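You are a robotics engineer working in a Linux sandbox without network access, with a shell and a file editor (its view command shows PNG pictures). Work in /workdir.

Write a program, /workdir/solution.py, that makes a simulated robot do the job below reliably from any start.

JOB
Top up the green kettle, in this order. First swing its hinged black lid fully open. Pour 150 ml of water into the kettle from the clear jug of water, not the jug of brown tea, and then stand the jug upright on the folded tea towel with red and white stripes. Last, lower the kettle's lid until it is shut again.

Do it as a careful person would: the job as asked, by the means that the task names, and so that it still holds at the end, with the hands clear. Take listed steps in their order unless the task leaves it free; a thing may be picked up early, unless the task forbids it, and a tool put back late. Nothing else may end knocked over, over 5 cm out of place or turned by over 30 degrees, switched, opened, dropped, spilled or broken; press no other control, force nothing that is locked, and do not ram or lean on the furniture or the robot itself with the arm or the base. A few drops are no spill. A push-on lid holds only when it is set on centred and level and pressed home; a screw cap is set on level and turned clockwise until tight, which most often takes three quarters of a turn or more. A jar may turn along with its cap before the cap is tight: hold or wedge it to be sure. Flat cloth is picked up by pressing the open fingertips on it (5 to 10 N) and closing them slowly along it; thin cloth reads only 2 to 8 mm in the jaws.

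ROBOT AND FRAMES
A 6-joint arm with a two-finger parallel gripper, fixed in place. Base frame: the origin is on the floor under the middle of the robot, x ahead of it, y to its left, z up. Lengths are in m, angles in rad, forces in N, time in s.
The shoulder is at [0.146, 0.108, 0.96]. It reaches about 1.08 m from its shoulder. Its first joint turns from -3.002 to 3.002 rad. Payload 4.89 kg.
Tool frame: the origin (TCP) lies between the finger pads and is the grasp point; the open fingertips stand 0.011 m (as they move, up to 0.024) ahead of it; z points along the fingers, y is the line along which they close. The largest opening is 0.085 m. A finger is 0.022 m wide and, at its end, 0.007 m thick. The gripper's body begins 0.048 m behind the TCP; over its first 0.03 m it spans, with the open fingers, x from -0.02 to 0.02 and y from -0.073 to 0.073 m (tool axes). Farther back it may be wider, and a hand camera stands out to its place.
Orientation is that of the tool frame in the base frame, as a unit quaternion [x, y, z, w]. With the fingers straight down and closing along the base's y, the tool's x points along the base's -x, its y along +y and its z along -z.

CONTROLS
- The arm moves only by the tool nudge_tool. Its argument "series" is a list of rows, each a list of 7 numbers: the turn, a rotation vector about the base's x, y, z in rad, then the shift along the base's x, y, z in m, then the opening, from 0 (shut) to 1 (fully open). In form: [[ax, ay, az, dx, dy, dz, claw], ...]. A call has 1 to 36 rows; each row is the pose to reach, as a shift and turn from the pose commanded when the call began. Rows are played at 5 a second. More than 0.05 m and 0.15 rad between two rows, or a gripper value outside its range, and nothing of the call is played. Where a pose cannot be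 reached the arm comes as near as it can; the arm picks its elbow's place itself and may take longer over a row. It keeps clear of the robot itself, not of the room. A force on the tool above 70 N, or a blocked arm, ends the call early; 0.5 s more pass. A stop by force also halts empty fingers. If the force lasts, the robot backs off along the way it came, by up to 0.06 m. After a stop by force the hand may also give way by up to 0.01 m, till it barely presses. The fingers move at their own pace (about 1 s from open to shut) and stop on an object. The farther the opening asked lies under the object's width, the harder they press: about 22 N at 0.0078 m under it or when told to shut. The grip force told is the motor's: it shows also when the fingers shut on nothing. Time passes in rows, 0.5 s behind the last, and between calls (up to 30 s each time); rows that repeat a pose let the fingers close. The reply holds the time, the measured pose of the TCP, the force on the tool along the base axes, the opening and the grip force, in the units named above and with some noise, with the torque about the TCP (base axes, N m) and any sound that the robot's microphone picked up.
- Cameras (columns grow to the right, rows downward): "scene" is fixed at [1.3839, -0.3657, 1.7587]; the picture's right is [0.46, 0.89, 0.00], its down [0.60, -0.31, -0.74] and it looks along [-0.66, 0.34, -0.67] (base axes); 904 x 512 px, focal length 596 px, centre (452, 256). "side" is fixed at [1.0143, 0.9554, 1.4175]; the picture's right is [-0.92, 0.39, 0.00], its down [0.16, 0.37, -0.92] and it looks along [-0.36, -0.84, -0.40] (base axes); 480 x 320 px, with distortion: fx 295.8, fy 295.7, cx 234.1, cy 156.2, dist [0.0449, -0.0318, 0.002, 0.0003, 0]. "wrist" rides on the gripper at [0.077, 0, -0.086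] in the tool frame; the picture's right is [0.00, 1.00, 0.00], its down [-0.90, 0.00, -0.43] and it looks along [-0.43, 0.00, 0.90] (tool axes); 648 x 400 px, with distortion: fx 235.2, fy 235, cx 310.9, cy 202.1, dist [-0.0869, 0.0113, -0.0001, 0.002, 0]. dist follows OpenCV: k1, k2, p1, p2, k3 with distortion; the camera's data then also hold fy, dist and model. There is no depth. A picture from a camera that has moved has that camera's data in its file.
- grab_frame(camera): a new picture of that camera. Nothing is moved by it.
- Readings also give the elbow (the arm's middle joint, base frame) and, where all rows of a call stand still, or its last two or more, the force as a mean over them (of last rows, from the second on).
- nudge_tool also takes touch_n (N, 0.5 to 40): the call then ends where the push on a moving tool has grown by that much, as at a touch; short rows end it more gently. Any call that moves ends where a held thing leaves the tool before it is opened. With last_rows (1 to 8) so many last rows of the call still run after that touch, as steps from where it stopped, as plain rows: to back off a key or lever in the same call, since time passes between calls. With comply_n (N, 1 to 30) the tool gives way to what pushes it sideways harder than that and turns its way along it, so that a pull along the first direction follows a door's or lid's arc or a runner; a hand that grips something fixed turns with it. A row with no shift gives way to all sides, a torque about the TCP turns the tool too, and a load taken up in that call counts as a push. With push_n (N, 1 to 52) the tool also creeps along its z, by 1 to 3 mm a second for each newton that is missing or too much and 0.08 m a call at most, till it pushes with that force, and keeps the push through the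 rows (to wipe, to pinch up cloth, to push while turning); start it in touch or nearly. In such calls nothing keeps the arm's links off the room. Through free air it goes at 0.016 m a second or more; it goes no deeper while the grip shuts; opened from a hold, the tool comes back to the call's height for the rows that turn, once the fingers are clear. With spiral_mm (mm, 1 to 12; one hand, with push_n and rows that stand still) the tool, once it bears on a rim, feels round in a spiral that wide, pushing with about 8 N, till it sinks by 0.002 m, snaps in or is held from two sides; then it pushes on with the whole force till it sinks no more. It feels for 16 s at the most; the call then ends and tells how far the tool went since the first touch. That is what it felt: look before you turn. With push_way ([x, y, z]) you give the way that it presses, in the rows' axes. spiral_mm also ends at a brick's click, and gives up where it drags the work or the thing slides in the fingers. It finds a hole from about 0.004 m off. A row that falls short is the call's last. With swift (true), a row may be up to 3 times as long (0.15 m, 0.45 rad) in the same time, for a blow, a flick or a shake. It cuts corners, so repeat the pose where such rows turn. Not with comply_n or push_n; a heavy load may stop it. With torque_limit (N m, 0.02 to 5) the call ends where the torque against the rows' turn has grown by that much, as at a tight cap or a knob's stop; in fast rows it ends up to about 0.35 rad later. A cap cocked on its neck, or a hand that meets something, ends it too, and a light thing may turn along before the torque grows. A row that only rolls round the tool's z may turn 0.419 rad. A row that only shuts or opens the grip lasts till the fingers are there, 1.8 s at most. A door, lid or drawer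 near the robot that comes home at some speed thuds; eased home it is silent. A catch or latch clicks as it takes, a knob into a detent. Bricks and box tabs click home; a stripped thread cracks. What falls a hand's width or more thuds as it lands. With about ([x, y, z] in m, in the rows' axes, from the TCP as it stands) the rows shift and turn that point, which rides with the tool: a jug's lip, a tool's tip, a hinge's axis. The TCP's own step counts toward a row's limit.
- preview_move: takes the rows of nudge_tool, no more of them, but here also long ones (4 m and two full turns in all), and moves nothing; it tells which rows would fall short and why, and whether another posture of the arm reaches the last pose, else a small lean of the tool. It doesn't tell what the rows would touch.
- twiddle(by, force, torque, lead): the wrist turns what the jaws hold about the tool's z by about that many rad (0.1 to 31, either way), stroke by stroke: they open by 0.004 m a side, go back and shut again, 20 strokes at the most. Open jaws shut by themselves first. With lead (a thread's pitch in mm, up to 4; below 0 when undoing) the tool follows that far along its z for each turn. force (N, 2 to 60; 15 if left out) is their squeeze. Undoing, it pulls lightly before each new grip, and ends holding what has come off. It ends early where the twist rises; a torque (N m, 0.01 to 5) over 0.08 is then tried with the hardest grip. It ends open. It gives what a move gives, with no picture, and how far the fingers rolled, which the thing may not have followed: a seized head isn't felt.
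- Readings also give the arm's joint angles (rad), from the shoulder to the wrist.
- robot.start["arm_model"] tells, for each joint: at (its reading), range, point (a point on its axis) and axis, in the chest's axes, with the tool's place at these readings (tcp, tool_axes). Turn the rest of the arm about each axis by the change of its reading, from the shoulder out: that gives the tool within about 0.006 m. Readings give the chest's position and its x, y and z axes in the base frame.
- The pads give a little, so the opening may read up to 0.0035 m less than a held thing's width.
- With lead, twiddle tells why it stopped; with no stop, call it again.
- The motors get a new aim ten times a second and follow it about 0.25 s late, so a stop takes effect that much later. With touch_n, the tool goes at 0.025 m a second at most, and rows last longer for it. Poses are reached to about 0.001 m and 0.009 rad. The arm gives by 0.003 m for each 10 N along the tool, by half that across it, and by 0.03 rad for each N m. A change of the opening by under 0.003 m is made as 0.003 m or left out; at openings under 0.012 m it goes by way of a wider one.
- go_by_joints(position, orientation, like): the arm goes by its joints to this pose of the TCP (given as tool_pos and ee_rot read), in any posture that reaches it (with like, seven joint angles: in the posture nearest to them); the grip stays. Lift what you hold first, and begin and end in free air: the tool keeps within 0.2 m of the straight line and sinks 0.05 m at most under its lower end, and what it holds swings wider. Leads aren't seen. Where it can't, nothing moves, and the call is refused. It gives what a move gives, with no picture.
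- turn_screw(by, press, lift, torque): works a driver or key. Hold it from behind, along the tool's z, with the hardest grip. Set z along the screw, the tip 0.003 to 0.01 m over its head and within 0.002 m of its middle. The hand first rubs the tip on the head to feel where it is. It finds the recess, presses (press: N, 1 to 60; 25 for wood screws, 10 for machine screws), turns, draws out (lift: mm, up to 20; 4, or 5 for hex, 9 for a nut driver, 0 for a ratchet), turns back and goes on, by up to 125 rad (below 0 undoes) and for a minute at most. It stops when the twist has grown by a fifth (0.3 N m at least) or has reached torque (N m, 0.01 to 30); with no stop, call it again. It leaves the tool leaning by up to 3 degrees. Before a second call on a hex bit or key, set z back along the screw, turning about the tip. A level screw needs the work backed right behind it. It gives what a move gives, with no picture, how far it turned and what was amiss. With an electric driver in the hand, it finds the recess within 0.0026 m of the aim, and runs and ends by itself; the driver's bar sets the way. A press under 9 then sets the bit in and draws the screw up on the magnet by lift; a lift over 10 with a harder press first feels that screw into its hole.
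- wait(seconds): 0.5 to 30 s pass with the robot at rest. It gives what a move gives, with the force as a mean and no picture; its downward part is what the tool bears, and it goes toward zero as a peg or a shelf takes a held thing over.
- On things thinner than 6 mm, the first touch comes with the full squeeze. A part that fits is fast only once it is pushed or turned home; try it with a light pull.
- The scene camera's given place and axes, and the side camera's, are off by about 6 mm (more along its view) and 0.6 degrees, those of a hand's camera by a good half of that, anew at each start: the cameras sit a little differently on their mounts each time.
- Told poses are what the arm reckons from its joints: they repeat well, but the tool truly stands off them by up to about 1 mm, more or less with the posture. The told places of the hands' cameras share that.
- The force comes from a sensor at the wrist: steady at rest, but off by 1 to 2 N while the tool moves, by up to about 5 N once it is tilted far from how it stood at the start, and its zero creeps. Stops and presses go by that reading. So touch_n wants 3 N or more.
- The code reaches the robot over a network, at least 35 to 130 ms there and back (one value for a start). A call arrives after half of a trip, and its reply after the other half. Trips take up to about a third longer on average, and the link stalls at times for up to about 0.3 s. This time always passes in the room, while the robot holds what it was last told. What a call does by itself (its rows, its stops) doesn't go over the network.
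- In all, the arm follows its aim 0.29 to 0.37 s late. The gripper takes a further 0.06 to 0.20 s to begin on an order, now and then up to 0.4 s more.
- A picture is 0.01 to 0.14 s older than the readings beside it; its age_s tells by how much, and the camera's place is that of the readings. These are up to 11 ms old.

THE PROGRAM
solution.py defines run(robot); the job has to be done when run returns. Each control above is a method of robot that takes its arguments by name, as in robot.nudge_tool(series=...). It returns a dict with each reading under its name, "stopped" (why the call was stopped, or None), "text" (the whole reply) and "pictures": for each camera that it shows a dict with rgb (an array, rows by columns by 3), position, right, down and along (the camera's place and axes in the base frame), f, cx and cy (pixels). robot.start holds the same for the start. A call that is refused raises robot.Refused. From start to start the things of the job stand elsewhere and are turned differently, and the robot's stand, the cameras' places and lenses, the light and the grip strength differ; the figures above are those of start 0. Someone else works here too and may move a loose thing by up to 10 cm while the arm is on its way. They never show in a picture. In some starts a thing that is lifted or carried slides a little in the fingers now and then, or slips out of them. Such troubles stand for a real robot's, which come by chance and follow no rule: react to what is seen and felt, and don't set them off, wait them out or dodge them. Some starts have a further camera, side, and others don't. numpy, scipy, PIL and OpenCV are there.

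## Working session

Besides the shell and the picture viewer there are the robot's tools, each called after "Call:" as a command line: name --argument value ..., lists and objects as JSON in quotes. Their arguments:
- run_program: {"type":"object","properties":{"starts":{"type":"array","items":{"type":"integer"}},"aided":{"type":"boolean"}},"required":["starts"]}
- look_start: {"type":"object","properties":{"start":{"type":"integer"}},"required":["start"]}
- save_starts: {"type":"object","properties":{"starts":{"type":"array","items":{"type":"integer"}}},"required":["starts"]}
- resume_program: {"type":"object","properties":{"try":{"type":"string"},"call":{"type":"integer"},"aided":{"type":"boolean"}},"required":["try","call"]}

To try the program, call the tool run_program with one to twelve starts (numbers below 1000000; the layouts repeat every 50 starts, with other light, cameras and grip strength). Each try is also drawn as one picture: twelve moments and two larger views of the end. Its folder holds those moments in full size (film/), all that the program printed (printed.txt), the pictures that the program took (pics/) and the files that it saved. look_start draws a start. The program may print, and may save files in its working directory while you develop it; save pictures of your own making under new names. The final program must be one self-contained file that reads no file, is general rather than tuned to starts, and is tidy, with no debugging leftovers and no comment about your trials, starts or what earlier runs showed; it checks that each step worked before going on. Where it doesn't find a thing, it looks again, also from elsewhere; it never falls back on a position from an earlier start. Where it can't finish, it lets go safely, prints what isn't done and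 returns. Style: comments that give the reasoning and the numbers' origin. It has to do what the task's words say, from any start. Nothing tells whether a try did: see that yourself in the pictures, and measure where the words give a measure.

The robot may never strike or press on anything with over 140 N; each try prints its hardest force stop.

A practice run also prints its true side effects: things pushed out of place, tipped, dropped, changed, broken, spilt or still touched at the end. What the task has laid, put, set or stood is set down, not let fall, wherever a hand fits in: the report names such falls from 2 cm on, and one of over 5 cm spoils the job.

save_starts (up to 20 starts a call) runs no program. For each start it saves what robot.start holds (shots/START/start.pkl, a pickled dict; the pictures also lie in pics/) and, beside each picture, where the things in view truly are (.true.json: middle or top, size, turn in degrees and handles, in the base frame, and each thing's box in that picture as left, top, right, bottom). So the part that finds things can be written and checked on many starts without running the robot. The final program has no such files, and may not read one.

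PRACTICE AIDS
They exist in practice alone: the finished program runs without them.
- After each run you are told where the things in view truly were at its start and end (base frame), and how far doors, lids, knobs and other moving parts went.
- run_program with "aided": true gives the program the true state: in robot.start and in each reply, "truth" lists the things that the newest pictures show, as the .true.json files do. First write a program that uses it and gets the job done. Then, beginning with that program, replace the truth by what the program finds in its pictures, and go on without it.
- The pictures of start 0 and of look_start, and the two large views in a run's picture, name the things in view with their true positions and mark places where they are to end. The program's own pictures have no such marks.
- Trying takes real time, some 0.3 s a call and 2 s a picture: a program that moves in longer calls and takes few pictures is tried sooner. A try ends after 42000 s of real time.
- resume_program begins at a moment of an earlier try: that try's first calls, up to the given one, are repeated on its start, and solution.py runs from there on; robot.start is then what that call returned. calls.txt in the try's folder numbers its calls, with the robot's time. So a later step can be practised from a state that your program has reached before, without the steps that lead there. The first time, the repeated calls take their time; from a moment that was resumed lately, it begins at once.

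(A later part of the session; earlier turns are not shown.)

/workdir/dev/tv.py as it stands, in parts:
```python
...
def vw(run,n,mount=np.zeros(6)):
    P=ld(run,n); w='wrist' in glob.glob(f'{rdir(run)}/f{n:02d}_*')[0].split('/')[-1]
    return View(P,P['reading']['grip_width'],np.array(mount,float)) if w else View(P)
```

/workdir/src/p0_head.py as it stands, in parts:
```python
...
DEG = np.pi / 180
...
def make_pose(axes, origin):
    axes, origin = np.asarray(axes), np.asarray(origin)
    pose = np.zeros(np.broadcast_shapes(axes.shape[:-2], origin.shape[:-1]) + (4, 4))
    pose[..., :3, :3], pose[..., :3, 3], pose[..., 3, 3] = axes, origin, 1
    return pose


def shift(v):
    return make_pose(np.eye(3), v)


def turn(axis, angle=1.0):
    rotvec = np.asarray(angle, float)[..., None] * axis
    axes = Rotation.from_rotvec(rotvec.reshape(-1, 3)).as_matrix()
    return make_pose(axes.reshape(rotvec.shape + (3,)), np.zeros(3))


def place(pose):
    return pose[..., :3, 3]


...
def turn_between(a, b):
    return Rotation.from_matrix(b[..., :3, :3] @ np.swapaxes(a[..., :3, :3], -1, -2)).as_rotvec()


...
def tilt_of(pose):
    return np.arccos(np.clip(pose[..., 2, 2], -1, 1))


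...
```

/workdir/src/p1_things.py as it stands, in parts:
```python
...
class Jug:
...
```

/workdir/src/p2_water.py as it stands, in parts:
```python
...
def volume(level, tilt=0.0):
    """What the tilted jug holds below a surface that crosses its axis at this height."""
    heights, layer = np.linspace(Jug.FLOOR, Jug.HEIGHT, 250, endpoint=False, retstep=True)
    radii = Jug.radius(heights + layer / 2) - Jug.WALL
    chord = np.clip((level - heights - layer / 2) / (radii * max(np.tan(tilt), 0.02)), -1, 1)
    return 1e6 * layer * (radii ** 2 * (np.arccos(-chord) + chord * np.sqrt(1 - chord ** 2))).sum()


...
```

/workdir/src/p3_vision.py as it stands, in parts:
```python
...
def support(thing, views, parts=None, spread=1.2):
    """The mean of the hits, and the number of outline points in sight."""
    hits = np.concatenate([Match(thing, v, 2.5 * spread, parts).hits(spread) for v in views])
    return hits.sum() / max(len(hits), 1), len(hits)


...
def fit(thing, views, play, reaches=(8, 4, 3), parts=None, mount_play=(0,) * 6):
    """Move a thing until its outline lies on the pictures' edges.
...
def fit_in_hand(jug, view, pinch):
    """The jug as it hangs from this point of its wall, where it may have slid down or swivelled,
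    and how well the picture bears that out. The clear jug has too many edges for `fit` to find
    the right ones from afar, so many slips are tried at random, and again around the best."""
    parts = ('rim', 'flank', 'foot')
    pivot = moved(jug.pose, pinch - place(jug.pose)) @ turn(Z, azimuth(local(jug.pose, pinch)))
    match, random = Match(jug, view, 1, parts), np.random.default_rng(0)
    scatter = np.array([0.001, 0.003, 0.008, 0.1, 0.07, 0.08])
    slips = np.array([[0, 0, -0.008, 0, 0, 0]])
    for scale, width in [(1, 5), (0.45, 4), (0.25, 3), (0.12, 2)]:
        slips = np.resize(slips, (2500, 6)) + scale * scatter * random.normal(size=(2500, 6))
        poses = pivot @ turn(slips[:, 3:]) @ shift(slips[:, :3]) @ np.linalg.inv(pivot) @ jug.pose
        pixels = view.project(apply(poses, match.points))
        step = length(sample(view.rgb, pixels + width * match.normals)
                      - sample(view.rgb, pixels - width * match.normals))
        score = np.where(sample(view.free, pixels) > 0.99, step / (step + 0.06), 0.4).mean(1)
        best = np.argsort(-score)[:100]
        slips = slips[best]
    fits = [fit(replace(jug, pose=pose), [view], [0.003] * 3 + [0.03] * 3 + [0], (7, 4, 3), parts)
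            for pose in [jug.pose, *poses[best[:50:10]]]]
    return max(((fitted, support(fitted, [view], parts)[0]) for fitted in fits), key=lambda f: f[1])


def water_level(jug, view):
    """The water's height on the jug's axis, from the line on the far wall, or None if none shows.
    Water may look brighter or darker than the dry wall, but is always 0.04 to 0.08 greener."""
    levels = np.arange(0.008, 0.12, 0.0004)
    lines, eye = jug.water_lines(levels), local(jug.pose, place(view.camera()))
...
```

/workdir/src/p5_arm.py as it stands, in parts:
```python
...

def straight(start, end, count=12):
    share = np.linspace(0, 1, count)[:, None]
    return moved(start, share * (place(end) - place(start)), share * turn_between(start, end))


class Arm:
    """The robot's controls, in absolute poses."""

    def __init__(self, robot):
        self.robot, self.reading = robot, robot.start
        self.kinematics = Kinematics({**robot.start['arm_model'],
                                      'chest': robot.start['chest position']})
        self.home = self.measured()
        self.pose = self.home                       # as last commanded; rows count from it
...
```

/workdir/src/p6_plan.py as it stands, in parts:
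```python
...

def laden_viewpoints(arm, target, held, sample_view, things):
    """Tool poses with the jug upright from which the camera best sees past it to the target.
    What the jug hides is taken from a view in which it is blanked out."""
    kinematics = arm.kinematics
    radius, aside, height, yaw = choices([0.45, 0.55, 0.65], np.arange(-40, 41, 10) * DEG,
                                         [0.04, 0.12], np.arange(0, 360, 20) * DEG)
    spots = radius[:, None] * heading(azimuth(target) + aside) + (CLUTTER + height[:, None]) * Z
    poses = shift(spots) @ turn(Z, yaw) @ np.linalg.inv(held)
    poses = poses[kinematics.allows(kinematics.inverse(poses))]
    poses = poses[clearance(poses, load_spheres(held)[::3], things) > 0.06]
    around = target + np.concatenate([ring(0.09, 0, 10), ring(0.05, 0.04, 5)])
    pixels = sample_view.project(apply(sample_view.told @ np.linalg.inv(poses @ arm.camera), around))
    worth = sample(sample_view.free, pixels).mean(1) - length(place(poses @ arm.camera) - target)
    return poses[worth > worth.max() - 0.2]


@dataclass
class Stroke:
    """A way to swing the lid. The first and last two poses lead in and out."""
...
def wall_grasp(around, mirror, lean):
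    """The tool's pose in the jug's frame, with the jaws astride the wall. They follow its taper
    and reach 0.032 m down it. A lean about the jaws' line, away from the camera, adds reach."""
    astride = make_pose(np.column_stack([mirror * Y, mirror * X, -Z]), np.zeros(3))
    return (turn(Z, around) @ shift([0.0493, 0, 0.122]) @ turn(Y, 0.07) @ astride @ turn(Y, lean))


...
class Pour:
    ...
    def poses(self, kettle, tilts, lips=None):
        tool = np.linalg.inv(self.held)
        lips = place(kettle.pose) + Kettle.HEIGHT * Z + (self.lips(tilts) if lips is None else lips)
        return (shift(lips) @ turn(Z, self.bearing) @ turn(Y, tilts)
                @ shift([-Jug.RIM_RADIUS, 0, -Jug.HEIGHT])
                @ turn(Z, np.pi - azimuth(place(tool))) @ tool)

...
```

```bash
cd /workdir && for s in 8 6 2; do echo "=== $s"; cut -c1-230 runs/015_start$s/printed.txt; done; cat dev/h1.py dev/tv.py
```

```text
=== 8
[10s f4] locate True d=[ 0.48 -0.76 -0.  ] r=[ 0.    0.   -1.93] lid 0.0/-0.0 | d=[-1.77 -3.48  0.  ] r=[ 0.  0. -2.] | towel [730. 268. 887.]
[26s f7] measure Kettle d=[0.64 0.24 0.14] r=[ 0.    0.   -0.15] lid -0.7/-0.0 sup ['0.75/252', '0.74/291', '0.74/291'] mount [ 1.58  2.66 -4.57 -1.05  3.52  2.72]
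  lid_stroke 0.3s hold -1>60 el [65.22 75.86]
[36s f8] confirm Kettle 0.83/247 d=[ 0.16  0.12 -0.08] r=[0.   0.   0.22]
  glide [0.025, 5] True None [-2.6, -0.1, -1.2] left [-0.51 -0.25  0.09]
[40s f9] confirm Kettle 0.82/226 d=[0.34 0.1  0.19] r=[ 0.    0.   -0.05]
  shut 0.0078 39.4 [-1.8, 0.4, 0.0]
  glide [0.022, 0.25, 15] True None [-4.4, 1.3, -2.6] left [ 0.93  0.06 -0.44]
[61s f11] measure Kettle d=[ 0.91  0.19 -0.2 ] r=[0.   0.   0.15] lid 59.6/60.5 sup ['0.75/301', '0.68/299'] mount [ 1.58  2.66 -4.57 -1.05  3.52  2.72]
  lid_stroke 0.3s push 60>97 el [10. 10.]
  shut 0.0 30.2 [-1.8, 0.8, 3.8]
[69s f12] confirm Kettle 0.86/79 d=[-1.69 -0.03 -0.08] r=[ 0.    0.   -0.12]
  glide [0.025, 5] True None [-4.5, -0.9, 3.4] left [ 0.2   0.07 -0.15]
[73s f13] confirm Kettle 0.69/70 d=[-0.19 -1.21  0.39] r=[0.   0.   0.56]
  glide [0.022, 0.25, 15] True None [-7.0, -1.0, 2.7] left [ 0.97  0.37 -0.16]
  shut 0.0 30.2 [-7.0, -1.0, 2.7]
[89s f15] measure Kettle d=[ 0.7   0.48 -1.07] r=[ 0.    0.   -0.06] lid 95.2/95.0 sup ['0.73/224', '0.79/238'] mount [ 1.58  2.66 -4.57 -1.05  3.52  2.72]
done: opening the kettle's lid
[101s f17] measure Jug d=[-0.13 -0.65  0.02] r=[ 0.09  0.   -0.38] sup ['0.90/246', '0.88/248'] mount [ 1.58  2.66 -4.57 -1.05  3.52  2.72] [348, 354]
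  plan_grasp 1.3s around 70 lean 4
[109s f18] confirm Jug 0.89/220 d=[ 0.24 -0.19 -0.07] r=[0.   0.   0.05]
  glide [0.025, 5] True None [-1.2, 1.0, 0.3] left [-0.13  0.19 -0.02]
[114s f19] confirm Jug 0.90/202 d=[ 0.55 -0.25 -0.25] r=[-0.   -0.    0.02]
  shut 0.0063 39.5 [0.0, 0.7, 0.6]
[118s f20] inhand sup 0.82 tcp in jug [ 16.51  45.02 121.72] chg [ 0.69  0.05 -0.41] tilt 0.7/1 w 6.3 ml 339.2
[125s f21] inhand sup 0.86 tcp in jug [ 15.92  45.36 122.41] chg [-0.28  0.14  1.23] tilt 0.4/0 w 6.3 ml 334.6
[130s f22] inhand sup 0.78 tcp in jug [ 16.82  45.59 121.81] chg [-0.06 -0.46 -1.57] tilt 0.5/0 w 6.3 ml 339.6
[130s f22] measure Kettle d=[ 0.77  0.16 -0.5 ] r=[ 0.    0.   -0.46] lid 94.5/95.0 sup ['0.81/244', '0.79/210'] mount [ 1.58  2.66 -4.57 -1.05  3.52  2.72]
[135s f23] inhand sup 0.90 tcp in jug [ 15.51  45.73 121.95] chg [0.02 0.24 2.  ] tilt 0.4/0 w 6.3 ml 340.7
[135s f23] confirm Kettle 0.89/109 d=[ 0.61  1.72 -0.62] r=[ 0.    0.   -0.05]
[140s f24] inhand sup 0.83 tcp in jug [ 16.5   45.41 121.6 ] chg [ 0.01 -0.1  -1.73] tilt 40.6/41 w 6.3 ml 309.9
[140s f24] confirm Kettle 0.85/117 d=[ 0.26  0.73 -0.68] r=[0.   0.   0.07]
[140s f24] TIP water 337.8 amount 150.0 brim 54.6 peak 69.70 bearing [90.] beyond [6.] beside [0.] short [-12.5  -21.65   0.  ]
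[144s f25] inhand sup 0.92 tcp in jug [ 15.63  45.55 121.7 ] chg [ 0.23 -0.27  1.56] tilt 0.3/0 w 6.3 ml 339.7
[150s f26] inhand sup 0.62 tcp in jug [ 17.01  45.04 121.82] chg [-0.03  0.34 -1.46] tilt 0.2/0 w 6.3 ml 339.0
[155s f27] inhand sup 0.78 tcp in jug [ 16.5   44.7  122.39] chg [-0.22 -0.45 -0.39] tilt 0.4/0 w 6.3 ml 339.5
[155s f27] towel [732. 276. 887.]
148 ml poured
done: pouring 150 ml
[161s f28] inhand sup 0.78 tcp in jug [ 16.38  44.81 122.25] chg [-0.09  0.11  0.32] tilt 0.2/0 w 6.3 ml 338.5
  glide [0.01, 4] False stopped in row 15: the force on the tool changed b [-1.7, 0.0, -2.9] left [-0.43 -0.09 -8.35]
[179s f30] measure Jug d=[-1.31  0.06 -0.07] r=[-0.14  0.17  0.06] sup ['0.87/246', '0.77/245'] mount [ 1.58  2.66 -4.57 -1.05  3.52  2.72] [342, 346]
done: standing the jug on the towel
[187s f32] measure Kettle d=[-0.7   0.86 -1.09] r=[ 0.    0.   -0.32] lid 95.3/95.0 sup ['0.68/314', '0.70/286'] mount [ 1.58  2.66 -4.57 -1.05  3.52  2.72]
  lid_stroke 0.4s push 95>60 el [70. 70.]
  shut 0.0 28.7 [-0.6, 0.9, 1.1]
[202s f33] confirm Kettle 0.69/132 d=[ 1.    0.42 -0.09] r=[ 0.    0.   -0.25]
  glide [0.025, 5] True None [-3.0, 0.8, 0.4] left [ 0.81 -0.08 -0.04]
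[206s f34] confirm Kettle 0.82/60 d=[ 1.16 -0.25 -0.13] r=[ 0.   0.  -0.2]
  glide [0.022, 0.25, 15] True None [-1.5, 0.6, 0.8] left [-0.1   0.41 -0.16]
  shut 0.0 29.7 [-1.5, 0.6, 0.8]
[224s f36] measure Kettle d=[0.81 0.62 0.07] r=[ 0.    0.   -0.59] lid 58.2/58.7 sup ['0.78/295', '0.74/301'] mount [ 1.58  2.66 -4.57 -1.05  3.52  2.72]
  lid_stroke 0.0s hold 58>-2 el [75.49 64.11]
[233s f37] confirm Kettle 0.81/266 d=[ 0.12 -0.14  0.35] r=[0.   0.   1.16]
  glide [0.025, 5] True None [-0.8, 0.1, -0.4] left [ 0.47  0.28 -0.23]
[237s f38] confirm Kettle 0.78/255 d=[ 0.09 -0.45 -0.08] r=[0.   0.   0.68]
  shut 0.0081 39.7 [-1.2, 0.2, -0.8]
  glide [0.022, 0.25, 15] True None [3.4, -1.8, 6.2] left [-0.44  0.28 -3.95]
TEXT 246.0 ['heard: click']
[256s f40] measure Kettle d=[ 1.17  0.12 -0.01] r=[ 0.    0.   -0.17] lid -0.6/0.0 sup ['0.74/270', '0.75/243'] mount [ 1.58  2.66 -4.57 -1.05  3.52  2.72]
done: shutting the lid
END sim 262.2 real 717
=== 6
[9s f4] locate True d=[-3.48  1.35 -0.  ] r=[0. 0. 1.] lid 0.0/-0.0 | d=[-4.25 -2.26 -0.  ] r=[0. 0. 1.] | towel [772. 426. 887.]
[26s f7] measure Kettle d=[-0.66 -1.43  0.51] r=[ 0.   0.  -0.7] lid 0.4/-0.0 sup ['0.80/285', '0.78/238', '0.77/282'] mount [ 2.78  3.02 -6.49 -6.93 -0.46  0.6 ]
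  lid_stroke 0.0s hold 0>97 el [62.   37.03]
[33s f8] confirm Kettle 0.65/196 d=[-0.27  0.38 -0.04] r=[0.   0.   0.85]
  glide [0.025, 5] True None [0.2, 0.2, 1.2] left [ 0.14  0.04 -0.58]
[37s f9] confirm Kettle 0.64/176 d=[-0.26  0.06 -0.16] r=[0.   0.   0.52]
  shut 0.0081 26.7 [1.2, 1.6, 1.7]
  glide [0.022, 0.25, 15] True None [1.4, 0.5, 1.6] left [ 0.01 -0.24 -0.69]
[61s f11] measure Kettle d=[-0.28 -1.67 -0.13] r=[0.   0.   0.16] lid 94.6/95.0 sup ['0.73/271', '0.83/222'] mount [ 2.78  3.02 -6.49 -6.93 -0.46  0.6 ]
done: opening the kettle's lid
[69s f13] measure Jug d=[-0.68  0.29  0.76] r=[-0.08  0.18  0.16] sup ['0.91/208', '0.87/246'] mount [ 2.78  3.02 -6.49 -6.93 -0.46  0.6 ] [328, 332]
  plan_grasp 3.0s around -70 lean 4
[83s f14] confirm Jug 0.87/220 d=[-0.03  0.14  0.29] r=[ 0.  0. -0.]
  glide [0.025, 5] True None [0.8, 0.5, 1.0] left [-0.08  0.18 -0.08]
[88s f15] confirm Jug 0.89/202 d=[-0.13 -0.19  0.35] r=[-0.    0.   -0.05]
  shut 0.0065 27.1 [0.7, 0.7, 1.4]
[92s f16] inhand sup 0.91 tcp in jug [ 16.68 -45.32 122.12] chg [-0.74 -0.05  0.45] tilt 0.9/1 w 6.5 ml 328.3
[102s f17] inhand sup 0.75 tcp in jug [ 17.46 -44.23 124.53] chg [ 0.29 -0.11  2.54] tilt 0.4/0 w 6.5 ml 326.9
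[106s f18] inhand sup 0.83 tcp in jug [ 19.42 -44.25 125.63] chg [-0.23  0.18  3.11] tilt 0.4/0 w 5.7 ml 325.5
[106s f18] measure Kettle d=[ 0.49 -2.01  0.02] r=[ 0.    0.   -0.71] lid 93.6/95.0 sup ['0.80/202', '0.78/291'] mount [ 2.78  3.02 -6.49 -6.93 -0.46  0.6 ]
[110s f19] inhand sup 0.81 tcp in jug [ 19.57 -44.11 125.78] chg [ 0.13 -0.14  0.26] tilt 0.2/0 w 5.7 ml 326.6
[110s f19] confirm Kettle 0.92/109 d=[-0.4  -0.64  0.12] r=[0.   0.   0.31]
[115s f20] confirm Kettle 0.66/201 d=[-0.79 -0.18 -0.4 ] r=[0.   0.   0.57]
setback: the jug in the hand cannot be made out
[120s f21] inhand sup 0.81 tcp in jug [ 19.46 -43.42 125.61] chg [-0.12 -0.04 -0.17] tilt 0.2/0 w 5.7 ml 325.9
[120s f23] locate True d=[ 0.86 -1.31  0.  ] r=[ 0.    0.   -1.21] lid 0.0/95.0 | d=[ 144.89  305.16 -228.24] r=[  0.24   0.15 162.16] | towel [780. 444. 887.]
[126s f24] inhand sup 0.83 tcp in jug [ 19.59 -43.6  124.88] chg [ 0.35 -0.19 -0.05] tilt 0.4/0 w 5.7 ml 327.2
[130s f25] inhand sup 0.86 tcp in jug [ 21.61 -42.81 127.42] chg [-0.44 -0.27  4.78] tilt 0.8/1 w 4.7 ml 325.9
[130s f25] measure Kettle d=[-0.12 -2.31  0.19] r=[ 0.    0.   -0.12] lid 93.6/95.0 sup ['0.78/205', '0.85/177'] mount [ 2.78  3.02 -6.49 -6.93 -0.46  0.6 ]
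[136s f26] inhand sup 0.77 tcp in jug [ 22.45 -42.24 126.65] chg [0.13 0.51 0.35] tilt 0.5/0 w 4.7 ml 326.1
[136s f28] confirm Kettle 1.00/9 d=[ 0.31 -0.14  0.01] r=[0. 0. 0.]
[142s f29] confirm Kettle 0.66/202 d=[ 0.13  0.22 -0.98] r=[0.   0.   0.33]
setback: the jug in the hand cannot be made out
[147s f30] inhand sup 0.76 tcp in jug [ 23.55 -40.42 128.05] chg [ 1.25 -1.97  4.45] tilt 2.4/2 w 3.1 ml 326.7
[147s f32] locate True d=[2.86 3.74 0.  ] r=[0.   0.   1.79] lid 95.0/95.0 | d=[ 119.4   206.48 -228.24] r=[  0.26   0.14 169.16] | towel [782. 444. 887.]
[152s f33] inhand sup 0.74 tcp in jug [ 23.5  -40.3  128.17] chg [ 0.19 -0.05 -0.07] tilt 0.2/0 w 3.1 ml 326.3
[156s f34] inhand sup 0.71 tcp in jug [ 24.41 -41.12 132.01] chg [-1.51  0.32  0.43] tilt 1.3/2 w 2.9 ml 325.0
[156s f34] measure Kettle d=[-0.23 -2.32 -0.04] r=[ 0.    0.   -0.03] lid 94.6/95.0 sup ['0.74/221', '0.86/226'] mount [ 2.78  3.02 -6.49 -6.93 -0.46  0.6 ]
[162s f35] inhand sup 0.69 tcp in jug [ 23.88 -40.14 132.12] chg [ 0.36 -0.05 -0.01] tilt 0.4/1 w 2.9 ml 327.2
[167s f38] confirm Kettle 0.70/182 d=[ 0.04  0.31 -0.88] r=[0.   0.   0.42]
setback: the jug in the hand cannot be made out
[173s f39] inhand sup 0.69 tcp in jug [ 23.69 -40.24 132.31] chg [-0.23 -0.14  0.09] tilt 0.2/1 w 2.9 ml 326.9
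[173s f41] locate False d=[2.64 3.74 0.  ] r=[ 0.    0.   -1.21] lid 95.0/95.0 | d=[  46.4   131.48 -183.24] r=[  0.26   0.14 169.16] | towel [782. 444. 887.]
[179s f42] inhand sup 0.74 tcp in jug [ 24.28 -40.64 132.33] chg [0.57 0.12 0.12] tilt 0.6/1 w 2.9 ml 326.5
[184s f43] inhand sup 0.77 tcp in jug [ 24.29 -41.28 132.42] chg [-0.84  0.02 -0.12] tilt 0.3/1 w 2.9 ml 324.9
[184s f43] measure Kettle d=[ 0.19 -2.12 -0.28] r=[ 0.    0.   -0.46] lid 91.8/95.0 sup ['0.71/317', '0.76/223'] mount [ 2.78  3.02 -6.49 -6.93 -0.46  0.6 ]
[190s f44] inhand sup 0.72 tcp in jug [ 24.65 -40.17 132.1 ] chg [0.6  0.2  0.19] tilt 0.6/0 w 2.9 ml 325.4
[190s f44] confirm Kettle 0.93/94 d=[ 0.2  -0.6   0.18] r=[0.   0.   0.15]
[194s f45] confirm Kettle 0.72/193 d=[-0.3   0.27 -0.99] r=[0.   0.   0.54]
setback: the jug in the hand cannot be made out
setback: the jug in the hand cannot be made out
TEXT 211.5 ['stopped in row 6: the held thing left the tool; the commanded pose is now the measured one']
  glide [0.08] False stopped in row 6: the held thing left the tool; th [0.5, 0.0, 0.5] left [-0.47 -0.15  7.1 ]
setback: the jug in the hand cannot be made out
TEXT 213.3 ['heard: thud, thud, thud, thud']
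[225s f51] locate False d=[ 0.66 -2.45  0.  ] r=[ 0.    0.   -1.21] lid 95.0/95.0 | d=[ 1067.12 -1558.45   898.76] r=[  -0.24    0.02 -124.84] | towel [778. 436. 887.]
[232s f54] locate False d=[ 0.78 -2.16  0.  ] r=[ 0.    0.   -1.21] lid 95.0/95.0 | d=[ 1067.12 -1558.45   898.76] r=[  -0.24    0.02 -124.84] | towel [776. 432. 887.]
[242s f57] locate False d=[ 0.86 -2.16  0.  ] r=[ 0.    0.   -1.21] lid 95.0/95.0 | d=[ 1067.12 -1558.45   898.76] r=[  -0.24    0.02 -124.84] | towel [777.33 432.67 887.  ]
[250s f60] locate False d=[ 0.6  -2.22  0.  ] r=[ 0.    0.   -1.21] lid 95.0/95.0 | d=[ 1067.12 -1558.45   898.76] r=[  -0.24    0.02 -124.84] | towel [777. 434. 887.]
setback: the kettle, the jug of water and the towel were not all found
[261s f64] locate False d=[ 0.61 -2.35  0.  ] r=[ 0.    0.   -1.21] lid 95.0/95.0 | d=[ 1067.12 -1558.45   898.76] r=[  -0.24    0.02 -124.84] | towel [778. 436. 887.]
[268s f67] locate False d=[ 0.73 -2.11  0.  ] r=[ 0.    0.   -1.21] lid 95.0/95.0 | d=[ 1067.12 -1558.45   898.76] r=[  -0.24    0.02 -124.84] | towel [777.33 432.67 887.  ]
[278s f70] locate False d=[ 0.78 -1.96  0.  ] r=[ 0.    0.   -1.21] lid 95.0/95.0 | d=[ 1067.12 -1558.45   898.76] r=[  -0.24    0.02 -124.84] | towel [777.33 432.67 887.  ]
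[286s f73] locate False d=[ 0.62 -2.24  0.  ] r=[ 0.    0.   -1.21] lid 95.0/95.0 | d=[ 1067.12 -1558.45   898.76] r=[  -0.24    0.02 -124.84] | towel [777. 434. 887.]
setback: the kettle, the jug of water and the towel were not all found
[298s f77] locate False d=[ 0.51 -2.54  0.  ] r=[ 0.    0.   -1.21] lid 95.0/95.0 | d=[ 1067.12 -1558.45   898.76] r=[  -0.24    0.02 -124.84] | towel [777.33 432.67 887.  ]
[304s f80] locate False d=[ 0.68 -2.26  0.  ] r=[ 0.    0.   -1.21] lid 95.0/95.0 | d=[ 1067.12 -1558.45   898.76] r=[  -0.24    0.02 -124.84] | towel [776. 432. 887.]
[314s f83] locate False d=[ 0.63 -2.05  0.  ] r=[ 0.    0.   -1.21] lid 95.0/95.0 | d=[ 1067.12 -1558.45   898.76] r=[  -0.24    0.02 -124.84] | towel [777.33 432.67 887.  ]
[322s f86] locate False d=[ 0.58 -2.25 -0.  ] r=[ 0.    0.   -1.21] lid 95.0/95.0 | d=[ 1067.12 -1558.45   898.76] r=[  -0.24    0.02 -124.84] | towel [777. 434. 887.]
setback: the kettle, the jug of water and the towel were not all found
[333s f90] locate False d=[ 0.58 -2.33  0.  ] r=[ 0.    0.   -1.21] lid 95.0/95.0 | d=[ 1067.12 -1558.45   898.76] r=[  -0.24    0.02 -124.84] | towel [778. 436. 887.]
[340s f93] locate False d=[ 0.66 -2.09 -0.  ] r=[ 0.    0.   -1.21] lid 95.0/95.0 | d=[ 1067.12 -1558.45   898.76] r=[  -0.24    0.02 -124.84] | towel [776. 432. 887.]
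[350s f96] locate False d=[ 0.49 -1.95 -0.  ] r=[ 0.    0.   -1.21] lid 95.0/95.0 | d=[ 1067.12 -1558.45   898.76] r=[  -0.24    0.02 -124.84] | towel [776. 432. 887.]
[358s f99] locate False d=[ 0.45 -2.05  0.  ] r=[ 0.    0.   -1.21] lid 95.0/95.0 | d=[ 1067.12 -1558.45   898.76] r=[  -0.24    0.02 -124.84] | towel [777.33 435.33 887.  ]
setback: the kettle, the jug of water and the towel were not all found
not done: pouring 150 ml, standing the jug on the towel, shutting the lid, getting the hand clear
END sim 357.8 real 2347
=== 2
[8s f4] locate True d=[-4.96 -1.72  0.  ] r=[ 0.    0.   -0.79] lid 0.0/-0.0 | d=[-2.55 -2.77 -0.  ] r=[ 0.  0. -1.] | towel [880. 357. 887.]
[25s f7] measure Kettle d=[-0.94  0.16 -0.7 ] r=[ 0.    0.   -0.45] lid -0.3/-0.0 sup ['0.74/291', '0.71/297', '0.81/286'] mount [ 0.27  1.04  1.08 -1.82  3.63 -6.52]
  lid_stroke 0.0s hold -0>97 el [70.31 28.  ]
[34s f8] confirm Kettle 0.69/285 d=[ 0.34 -0.48 -0.22] r=[ 0.    0.   -0.08]
  glide [0.025, 5] True None [0.4, 0.8, -0.2] left [ 0.37 -0.01  0.05]
[38s f9] confirm Kettle 0.75/245 d=[ 0.31 -0.49 -0.33] r=[0.   0.   0.27]
  shut 0.008 20.8 [1.7, 0.6, 0.5]
  glide [0.022, 0.25, 15] True None [2.5, 1.3, 3.7] left [-0.14 -0.66 -1.4 ]
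[62s f11] measure Kettle d=[-0.54 -0.23 -1.64] r=[0.   0.   0.35] lid 94.2/95.0 sup ['0.64/294', '0.69/308'] mount [ 0.27  1.04  1.08 -1.82  3.63 -6.52]
done: opening the kettle's lid
[72s f13] measure Jug d=[-0.73 -0.51 -0.65] r=[-0.02  0.21 -0.03] sup ['0.87/209', '0.82/247'] mount [ 0.27  1.04  1.08 -1.82  3.63 -6.52] [330, 327]
  plan_grasp 2.1s around 125 lean 4
[82s f14] confirm Jug 0.96/176 d=[-0.08  0.26 -0.64] r=[-0.   -0.    0.22]
  glide [0.025, 5] True None [-0.2, 0.6, 0.6] left [-0.12 -0.42  0.29]
[87s f15] confirm Jug 0.95/146 d=[ 0.18  0.11 -0.55] r=[-0.   -0.    0.01]
  shut 0.0029 16.4 [0.3, 0.1, 0.1]
[91s f16] inhand sup 0.89 tcp in jug [-28.41  40.21 125.99] chg [-0.09 -0.2   0.01] tilt 0.3/1 w 2.9 ml 319.5
[97s f17] inhand sup 0.93 tcp in jug [-26.92  39.44 123.49] chg [-0.59  0.08 -0.01] tilt 0.6/1 w 2.9 ml 322.9
[102s f18] inhand sup 0.83 tcp in jug [-26.93  39.07 123.46] chg [-0.09 -0.15  0.01] tilt 0.7/1 w 2.9 ml 323.9
[102s f18] measure Kettle d=[-0.08 -0.07 -1.82] r=[0.   0.   0.25] lid 95.0/95.0 sup ['0.72/274', '0.78/255'] mount [ 0.27  1.04  1.08 -1.82  3.63 -6.52]
[112s f19] inhand sup 0.91 tcp in jug [-27.04  39.66 123.21] chg [ 0.    0.26 -0.02] tilt 0.3/0 w 2.9 ml 325.0
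  glide [0.01, 4] False stopped in row 15: the force on the tool changed b [0.2, 0.8, -2.5] left [-0.37 -0.43 -8.44]
setback: the kettle cannot be poured into with this grasp
[131s f23] locate True d=[-1.39 -0.67  0.  ] r=[0.   0.   0.29] lid 95.0/95.0 | d=[-0.45 -0.42  0.  ] r=[0. 0. 0.] | towel [880. 359. 887.]
[145s f25] measure Jug d=[ 0.21  0.32 -1.14] r=[-0.03  0.14  0.18] sup ['0.89/192', '0.83/227'] mount [ 0.27  1.04  1.08 -1.82  3.63 -6.52] [328, 329]
  plan_grasp 2.4s around 70 lean 4
[154s f26] confirm Jug 0.94/184 d=[-0.29 -0.    0.03] r=[0.   0.   0.17]
  glide [0.025, 5] True None [-0.3, 0.9, 0.9] left [0.88 0.45 0.24]
[158s f27] confirm Jug 0.93/154 d=[-0.41  0.18 -0.18] r=[0.   0.   0.14]
  shut 0.0065 21.3 [-0.4, 0.2, 1.0]
[163s f28] inhand sup 0.82 tcp in jug [ 15.87  46.11 122.26] chg [-1.03  0.03  0.  ] tilt 1.0/1 w 6.5 ml 324.5
[171s f29] inhand sup 0.75 tcp in jug [ 15.41  45.93 121.81] chg [ 0.28  0.1  -0.01] tilt 0.3/0 w 6.5 ml 324.2
[175s f30] inhand sup 0.80 tcp in jug [ 14.9   46.15 121.3 ] chg [-0.08 -0.66  0.05] tilt 0.6/0 w 6.5 ml 322.9
[175s f30] measure Kettle d=[-0.8  -0.86 -1.4 ] r=[ 0.    0.   -0.17] lid 94.6/95.0 sup ['0.71/279', '0.70/314'] mount [ 0.27  1.04  1.08 -1.82  3.63 -6.52]
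[181s f31] inhand sup 0.84 tcp in jug [ 15.61  46.17 121.62] chg [ 0.12  0.62 -0.05] tilt 0.6/1 w 6.5 ml 323.6
[181s f31] confirm Kettle 0.74/70 d=[-0.71 -1.88 -0.19] r=[0.   0.   0.62]
[186s f32] confirm Kettle 0.53/134 d=[ 1.1   1.15 -0.5 ] r=[0.   0.   0.17]
setback: the jug in the hand cannot be made out
[190s f33] inhand sup 0.85 tcp in jug [ 15.92  46.14 121.61] chg [-0.29 -0.09  0.01] tilt 0.6/0 w 6.5 ml 322.8
[190s f35] locate True d=[ 2.34 -5.84  0.  ] r=[0.   0.   0.29] lid 95.0/95.0 | d=[  87.21  -41.8  -140.14] r=[-0.    0.14 20.18] | towel [890. 364. 887.]
[197s f36] inhand sup 0.68 tcp in jug [ 15.93  45.99 122.11] chg [ 0.28 -0.08  0.  ] tilt 0.3/0 w 6.5 ml 323.6
[201s f37] inhand sup 0.77 tcp in jug [ 16.14  46.15 121.67] chg [ 0.04  0.26 -0.02] tilt 0.4/0 w 6.5 ml 323.7
[201s f37] measure Kettle d=[-1.09 -0.13 -0.99] r=[0.   0.   0.04] lid 94.4/95.0 sup ['0.71/280', '0.72/271'] mount [ 0.27  1.04  1.08 -1.82  3.63 -6.52]
[209s f38] inhand sup 0.84 tcp in jug [ 16.09  46.19 122.04] chg [-0.04  0.07 -0.01] tilt 0.1/0 w 6.5 ml 323.2
[209s f38] confirm Kettle 0.73/75 d=[-0.5  -1.29 -0.29] r=[0.   0.   0.48]
[213s f39] confirm Kettle 0.56/146 d=[ 2.6   0.85 -0.94] r=[ 0.    0.   -0.32]
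setback: the jug in the hand cannot be made out
[218s f40] inhand sup 0.85 tcp in jug [ 16.36  47.02 121.86] chg [-0.11 -0.19  0.02] tilt 0.2/0 w 6.5 ml 323.2
[218s f42] locate True d=[ 2.34 -5.66 -0.  ] r=[0.   0.   0.29] lid 95.0/95.0 | d=[  86.22  -42.44 -141.14] r=[-0.    0.14 19.18] | towel [890.67 363.33 887.  ]
[226s f43] inhand sup 0.68 tcp in jug [ 15.11  46.13 121.67] chg [ 0.21  0.05 -0.01] tilt 0.2/0 w 6.5 ml 324.2
[229s f44] inhand sup 0.78 tcp in jug [ 16.49  45.78 122.28] chg [-0.12 -0.04  0.01] tilt 0.1/0 w 6.5 ml 323.3
[229s f44] measure Kettle d=[-0.96 -0.09 -1.25] r=[0.   0.   0.06] lid 94.4/95.0 sup ['0.71/282', '0.71/277'] mount [ 0.27  1.04  1.08 -1.82  3.63 -6.52]
[236s f45] inhand sup 0.83 tcp in jug [ 15.95  46.41 121.69] chg [-0.09  0.25 -0.02] tilt 0.3/0 w 6.5 ml 323.9
[236s f45] confirm Kettle 0.72/74 d=[-0.55 -2.23 -0.08] r=[0.   0.   0.58]
[240s f46] confirm Kettle 0.55/142 d=[ 2.07  0.46 -0.89] r=[ 0.    0.   -0.34]
setback: the jug in the hand cannot be made out
[245s f47] inhand sup 0.84 tcp in jug [ 15.84  46.   122.02] chg [-0.11 -0.1   0.01] tilt 0.3/0 w 6.5 ml 323.3
[245s f49] locate True d=[ 2.32 -5.7  -0.  ] r=[0.   0.   0.29] lid 95.0/95.0 | d=[  85.22  -43.08 -141.14] r=[-0.    0.14 18.18] | towel [890.67 363.33 887.  ]
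[252s f50] inhand sup 0.69 tcp in jug [ 15.73  45.98 122.03] chg [ 0.25 -0.09  0.  ] tilt 0.3/0 w 6.5 ml 324.1
[255s f51] inhand sup 0.75 tcp in jug [ 16.15  46.06 121.48] chg [-0.3   0.1  -0.01] tilt 0.1/0 w 6.5 ml 323.3
[255s f51] measure Kettle d=[-0.78 -0.08 -1.18] r=[0.   0.   0.06] lid 94.5/95.0 sup ['0.72/282', '0.71/278'] mount [ 0.27  1.04  1.08 -1.82  3.63 -6.52]
[262s f52] inhand sup 0.84 tcp in jug [ 16.07  45.96 121.91] chg [ 0.26  0.22 -0.02] tilt 0.3/0 w 6.5 ml 322.7
[262s f52] confirm Kettle 0.72/74 d=[-0.55 -2.04 -0.17] r=[0.   0.   0.43]
[266s f53] confirm Kettle 0.56/140 d=[ 1.47  0.26 -0.99] r=[ 0.    0.   -0.29]
setback: the jug in the hand cannot be made out
[275s f54] inhand sup 0.88 tcp in jug [ 16.54  46.11 122.2 ] chg [-0.02 -0.33  0.03] tilt 0.3/0 w 6.5 ml 324.3
  glide [0.01, 4] False stopped in row 13: the force on the tool changed b [0.0, 0.9, -3.6] left [-0.25 -0.   -8.53]
not done: pouring 150 ml, standing the jug on the towel, shutting the lid
END sim 288.9 real 1074
from tv import *
import time
np.set_printoptions(precision=1)
def tool(v): r=v.picture['reading']; return make_pose(Rotation.from_quat(r['ee_rot']).as_matrix(),r['tool_pos'])
ims=[]
for s,g,M,ns in [(0,(-70,1,16),[6.52,-2.61,3.12,3.41,6.17,1.38],[23,25,27,30,31]),(2,(70,1,0),[0.27,1.04,1.08,-1.82,3.63,-6.52],[38,39,43]),(5,(40,1,0),[0.98,0.82,0.77,3.26,-5.03,0.35],[21,22,26,49,59]),(6,(-70,1,0),[2.6,3,-6.3,-6.9,.2,.1],[20,44,45,46,47]),(8,(70,-1,0),[1.58,2.66,-4.57,-1.05,3.52,2.72],[24,26])]:
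    held=np.linalg.inv(wall_grasp(g[0]*DEG,g[1],g[2]*DEG))
    for n in ns:
        v=vw((15,s),n,np.array(M)/1000); T=tool(v); t=time.time()
        j,sup=fit_in_hand(Jug(T@held),v,place(T@shift(.012*Z))); held=np.linalg.inv(T)@j.pose; l=water_level(j,v)
        print(s,n,f'best {sup:.2f}',place(np.linalg.inv(held))*1000,f'tilt {tilt_of(j.pose)/DEG:.1f}/{v.picture["truth"]["water jug"]["tilt"]} {time.time()-t:.1f}s ml {volume(l or 0):.0f}',partsup(j,[v]))
        if (s,n) in [(0,25),(0,30),(0,31),(5,26),(5,59),(6,45),(6,46),(6,47)]: ims.append(draw(j,v,2,480))
mont(ims,4,'/workdir/v/a.png',0.8)
from ld import *
import types
S=types.ModuleType('S'); sys.modules['S']=S
exec(compile(''.join(open(f).read() for f in sorted(glob.glob('/workdir/src/p*.py'))),'S','exec'),S.__dict__)
from S import *
np.set_printoptions(precision=4,suppress=True,linewidth=200)
def tjug(T,level=0.065):
    t=T['water jug']; y=t['yaw']*DEG; c=np.array(t['centre'])-0.0207*heading(y); return Jug(shift([c[0],c[1],c[2]-0.065])@turn(Z,y),level)
def tket(T):
    l=T['kettle lid']; y=np.arctan2(-l['axis'][0],l['axis'][1])
    if 'kettle' in T: y+=wrap(T['kettle']['yaw']*DEG-y)/2
    c=np.array(l['pivot'])-0.063*heading(y)
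    if abs(l['now'])<1: c=(c+l['centre'])/2
    return Kettle(standing(c[0],c[1],y),l['now']*DEG)
def draw(th,v,k=2,size=None,parts=None):
    m=Match(th,v,3,parts); im=zm(np.clip(255*v.rgb[:,:,::-1]**0.7*0.85,0,255).astype(np.uint8),k)
    for p,h in zip(m.pixels,m.hits()): cv2.circle(im,tuple(int(round(x)) for x in ((p+0.5)*k-0.5)*16),18,(0,int(255*h),int(255*(1-h))),-1,cv2.LINE_AA,4)
    if size and len(m.pixels):
        c=(m.pixels.min(0)+m.pixels.max(0))/2*k; im=cv2.getRectSubPix(im,(size,size),tuple(map(float,c)))
    return im
def diff(a,b): return f"d={(place(a.pose)-place(b.pose))*1000} r={turn_between(b.pose,a.pose)/DEG}"
def partsup(th,views):
    ms=[Match(th,v,3) for v in views]; n=np.concatenate([m.names for m in ms]); h=np.concatenate([m.hits() for m in ms])
    o=np.concatenate([(m.votes(1.2)*m.offsets).sum(1) for m in ms]); w=np.concatenate([m.votes(1.2).sum(1) for m in ms])
    return ' '.join(f"{k}:{(n==k).sum()}/{h[n==k].mean():.2f}/{o[n==k].sum()/(w[n==k].sum()+1e-9):+.2f}" for k in dict.fromkeys(n))
def vw(run,n,mount=np.zeros(6)):
    P=ld(run,n); w='wrist' in glob.glob(f'{rdir(run)}/f{n:02d}_*')[0].split('/')[-1]
    return View(P,P['reading']['grip_width'],np.array(mount,float)) if w else View(P)
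```

```bash
cd /workdir && cp -r src src_bak_015 && python - <<'E'
import re
def sub(f,a,b,n=1):
    s=open(f).read(); assert s.count(a)>=1,(f,a); open(f,'w').write(s.replace(a,b,n))
def cut(f,a,b,new=''):
    s=open(f).read(); i=s.index(a); j=s.index(b,i); open(f,'w').write(s[:i]+new+s[j:])
cut('src/p5_arm.py','def straight(','class Arm:')
cut('src/p6_plan.py','def laden_viewpoints','@dataclass\nclass Stroke')
sub('src/p3_vision.py','''    fits = [fit(replace(jug, pose=pose), [view], [0.003] * 3 + [0.03] * 3 + [0], (7, 4, 3), parts)
            for pose in [jug.pose, *poses[best[:50:10]]]]
    return max(((fitted, support(fitted, [view], parts)[0]) for fitted in fits), key=lambda f: f[1])
''','''    fits = [fit(replace(jug, pose=pose), [view], [0.003] * 3 + [0.03] * 3 + [0], (7, 4, 3),
                parts + ('inner rim',)) for pose in [jug.pose, *poses[best[:50:10]]]]
    shares = [support(fitted, [view], parts)[0] for fitted in fits]
    chosen = 0 if shares[0] > max(shares) - 0.04 else np.argmax(shares)
    # The round outline says nothing about a turn about its axis, so the handle stays where it was.
    pose = fits[chosen].pose
    twist = turn_between(jug.pose, pose) @ pose[:3, 2]
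    return replace(jug, pose=pose @ turn(Z, -twist)), shares[chosen]
''')
E
cat > dev/h2.py <<'E'
from tv import *
import time
np.set_printoptions(precision=1)
def tool(v): r=v.picture['reading']; return make_pose(Rotation.from_quat(r['ee_rot']).as_matrix(),r['tool_pos'])
for s,g,M,ns in [(0,(-70,1,16),[6.52,-2.61,3.12,3.41,6.17,1.38],range(23,32)),(2,(70,1,0),[0.27,1.04,1.08,-1.82,3.63,-6.52],range(28,55)),(5,(40,1,0),[0.98,0.82,0.77,3.26,-5.03,0.35],range(18,60)),(6,(-70,1,0),[2.6,3,-6.3,-6.9,.2,.1],range(16,48)),(8,(70,-1,0),[1.58,2.66,-4.57,-1.05,3.52,2.72],range(20,29))]:
    held=np.linalg.inv(wall_grasp(g[0]*DEG,g[1],g[2]*DEG)); out=[]
    for n in ns:
        v=vw((15,s),n,np.array(M)/1000)
        if not v.on_wrist or not 0.002<v.picture['reading']['grip_width']<0.0075: continue
        T=tool(v)
        j,sup=fit_in_hand(Jug(T@held),v,place(T@shift(.012*Z))); held=np.linalg.inv(T)@j.pose; l=water_level(j,v)
        out.append(f'{n}:{sup:.2f},z{place(np.linalg.inv(held))[2]*1000:.0f},t{tilt_of(j.pose)/DEG:.0f}/{v.picture["truth"]["water jug"]["tilt"]},{volume(l or 0,tilt_of(j.pose)):.0f}')
    print(s,'  '.join(out))
E
cd dev && python h2.py; cat pl1.py
```

```text
0 23:0.83,z123,t1/1,450  24:0.81,z125,t1/1,449  25:0.64,z126,t1/1,448  26:0.75,z125,t1/1,449  27:0.80,z125,t32/31,422  28:0.74,z127,t1/1,448  29:0.76,z129,t1/0,447  30:0.76,z129,t0/0,446  31:0.75,z138,t12/10,446
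2 28:0.88,z122,t1/1,325  29:0.95,z121,t0/0,324  30:0.90,z121,t1/0,323  31:0.95,z122,t1/1,324  32:0.92,z122,t41/41,302  33:0.95,z122,t1/0,323  36:0.93,z122,t0/0,324  37:0.92,z122,t0/0,324  38:0.96,z122,t0/0,323  39:0.93,z122,t41/41,304  40:0.96,z122,t0/0,323  43:0.92,z122,t0/0,324  44:0.93,z122,t0/0,323  45:0.96,z122,t0/0,324  46:0.93,z122,t41/41,302  47:0.96,z122,t0/0,323  50:0.93,z122,t0/0,324  51:0.94,z122,t0/0,323  52:0.96,z122,t0/0,323  53:0.93,z122,t41/41,322  54:0.95,z122,t0/0,324
5 20:0.91,z121,t1/1,428  21:0.94,z121,t1/1,428  22:0.90,z122,t0/0,430  23:0.95,z121,t1/0,429  26:0.87,z121,t33/33,415  27:0.94,z121,t0/0,429  30:0.92,z122,t0/0,428  31:0.89,z124,t1/1,430  32:0.95,z124,t0/0,428  35:0.86,z125,t33/33,411  36:0.95,z124,t0/0,428  39:0.93,z126,t1/1,427  40:0.91,z125,t1/0,429  41:0.95,z125,t0/0,429  44:0.84,z126,t33/33,410  45:0.95,z125,t0/0,428  48:0.93,z126,t1/1,429  49:0.93,z133,t0/0,429  50:0.96,z133,t0/0,431  53:0.85,z136,t32/33,418  54:0.95,z136,t0/0,430  57:0.95,z136,t0/0,430  58:0.93,z136,t0/0,429  59:0.93,z144,t6/6,428
6 16:0.89,z122,t1/1,328  17:0.87,z125,t0/0,326  18:0.83,z126,t1/0,324  19:0.86,z126,t0/0,326  20:0.86,z126,t41/41,323  21:0.88,z126,t0/0,325  24:0.84,z125,t0/0,326  25:0.86,z127,t1/1,325  26:0.89,z127,t0/0,326  29:0.86,z129,t40/40,324  30:0.89,z128,t2/2,326  33:0.85,z129,t0/0,326  34:0.77,z132,t1/2,323  35:0.88,z132,t0/1,326  38:0.87,z132,t40/41,323  39:0.88,z132,t0/1,325  42:0.89,z133,t0/1,325  43:0.79,z133,t0/1,324  44:0.89,z133,t0/0,324  45:0.87,z139,t40/40,324  46:0.85,z148,t10/10,326  47:0.88,z149,t23/23,327
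8 20:0.87,z122,t1/1,339  21:0.79,z122,t0/0,334  22:0.84,z123,t1/0,339  23:0.85,z122,t0/0,339  24:0.87,z122,t41/41,316  25:0.87,z122,t0/0,339  26:0.66,z122,t0/0,339  27:0.74,z123,t0/0,339  28:0.78,z122,t0/0,338
from tv import *
import time
np.set_printoptions(precision=2)
def layout(s):
    d=pickle.load(open(f'/workdir/shots/{s}/start.pkl','rb')); arm=Arm(types.SimpleNamespace(start=d)); T=shot(s,'scene')['truth']
    return arm,tket(T),tjug(T),np.array(T['folded tea towel']['centre'])+.009*Z
def lidseq(arm,k,j,target):
    o=[]
    for n in range(3):
        t=time.time(); st=lid_stroke(arm,k,[j],target)
        if st is None: o.append('FAIL'); break
        z=local(k.pose,st.poses[[2,-3],:3,2]+place(k.pose))
        o.append(f"{'hold' if st.opening else 'push'}>{st.angles[-1]/DEG:.0f}(el{np.arcsin(-z[:,2])/DEG} e{arm.kinematics.inverse(st.poses)[:,2].min():.2f} {time.time()-t:.1f}s)"); k=replace(k,state=st.angles[-1])
        if st.angles[-1]==target: break
    return ' '.join(o)
def jugseq(arm,k,j,tw,w):
    t=time.time(); k=replace(k,state=95*DEG); g=plan_grasp(arm,j,k,tw,w,150)
    if g is None: return f'{w} FAIL {time.time()-t:.1f}s'
    K=arm.kinematics; held,lift,ex=g; p,c=plan_pour(K,k,held,w,150,K.inverse(lift[-1])); put=plan_towel(K,tw,held,[k],K.inverse(lift[-1])); tl=np.linalg.inv(held)
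    s0=p.approach(k)[0]; r1=route(K,lift[-1],s0,load_spheres(held),[k],held); r2=route(K,lift[-1],put[0][-1],load_spheres(held),[k],held)
    return f"{w} around {azimuth(place(tl))/DEG:.0f} lean {np.arccos(-tl[2,2])/DEG:.0f} bearing {p.bearing[0]/DEG:.0f} bey {p.beyond[0]:.3f} side {p.beside[0]} start {p.start} up {p.short[2]} h {p.haste} c {c:.2f} off {length(place(put[0][0]@held)-tw):.3f} routes {'FAIL' if r1 is None else len(r1)} {'FAIL' if r2 is None else len(r2)} {time.time()-t:.1f}s"
if __name__=='__main__':
  for s in [int(a) for a in sys.argv[1:] if a.isdigit()] or range(20):
    arm,k,j,tw=layout(s); b=arm.kinematics.base
    print(s,f'rk {length((place(k.pose)-b)[:2]):.2f} rel yaw {wrap(azimuth(k.pose[:3,0])-azimuth(place(k.pose)-b))/DEG:.0f} rj {length((place(j.pose)-b)[:2]):.2f} rt {length((tw-b)[:2]):.2f}')
    if 'lid' in sys.argv: print('   ',lidseq(arm,k,j,97*DEG),'|',lidseq(arm,replace(k,state=95*DEG),Jug(shift(tw)),-1.5*DEG))
    for w in (320,480): print('   ',jugseq(arm,k,j,tw,w))
```

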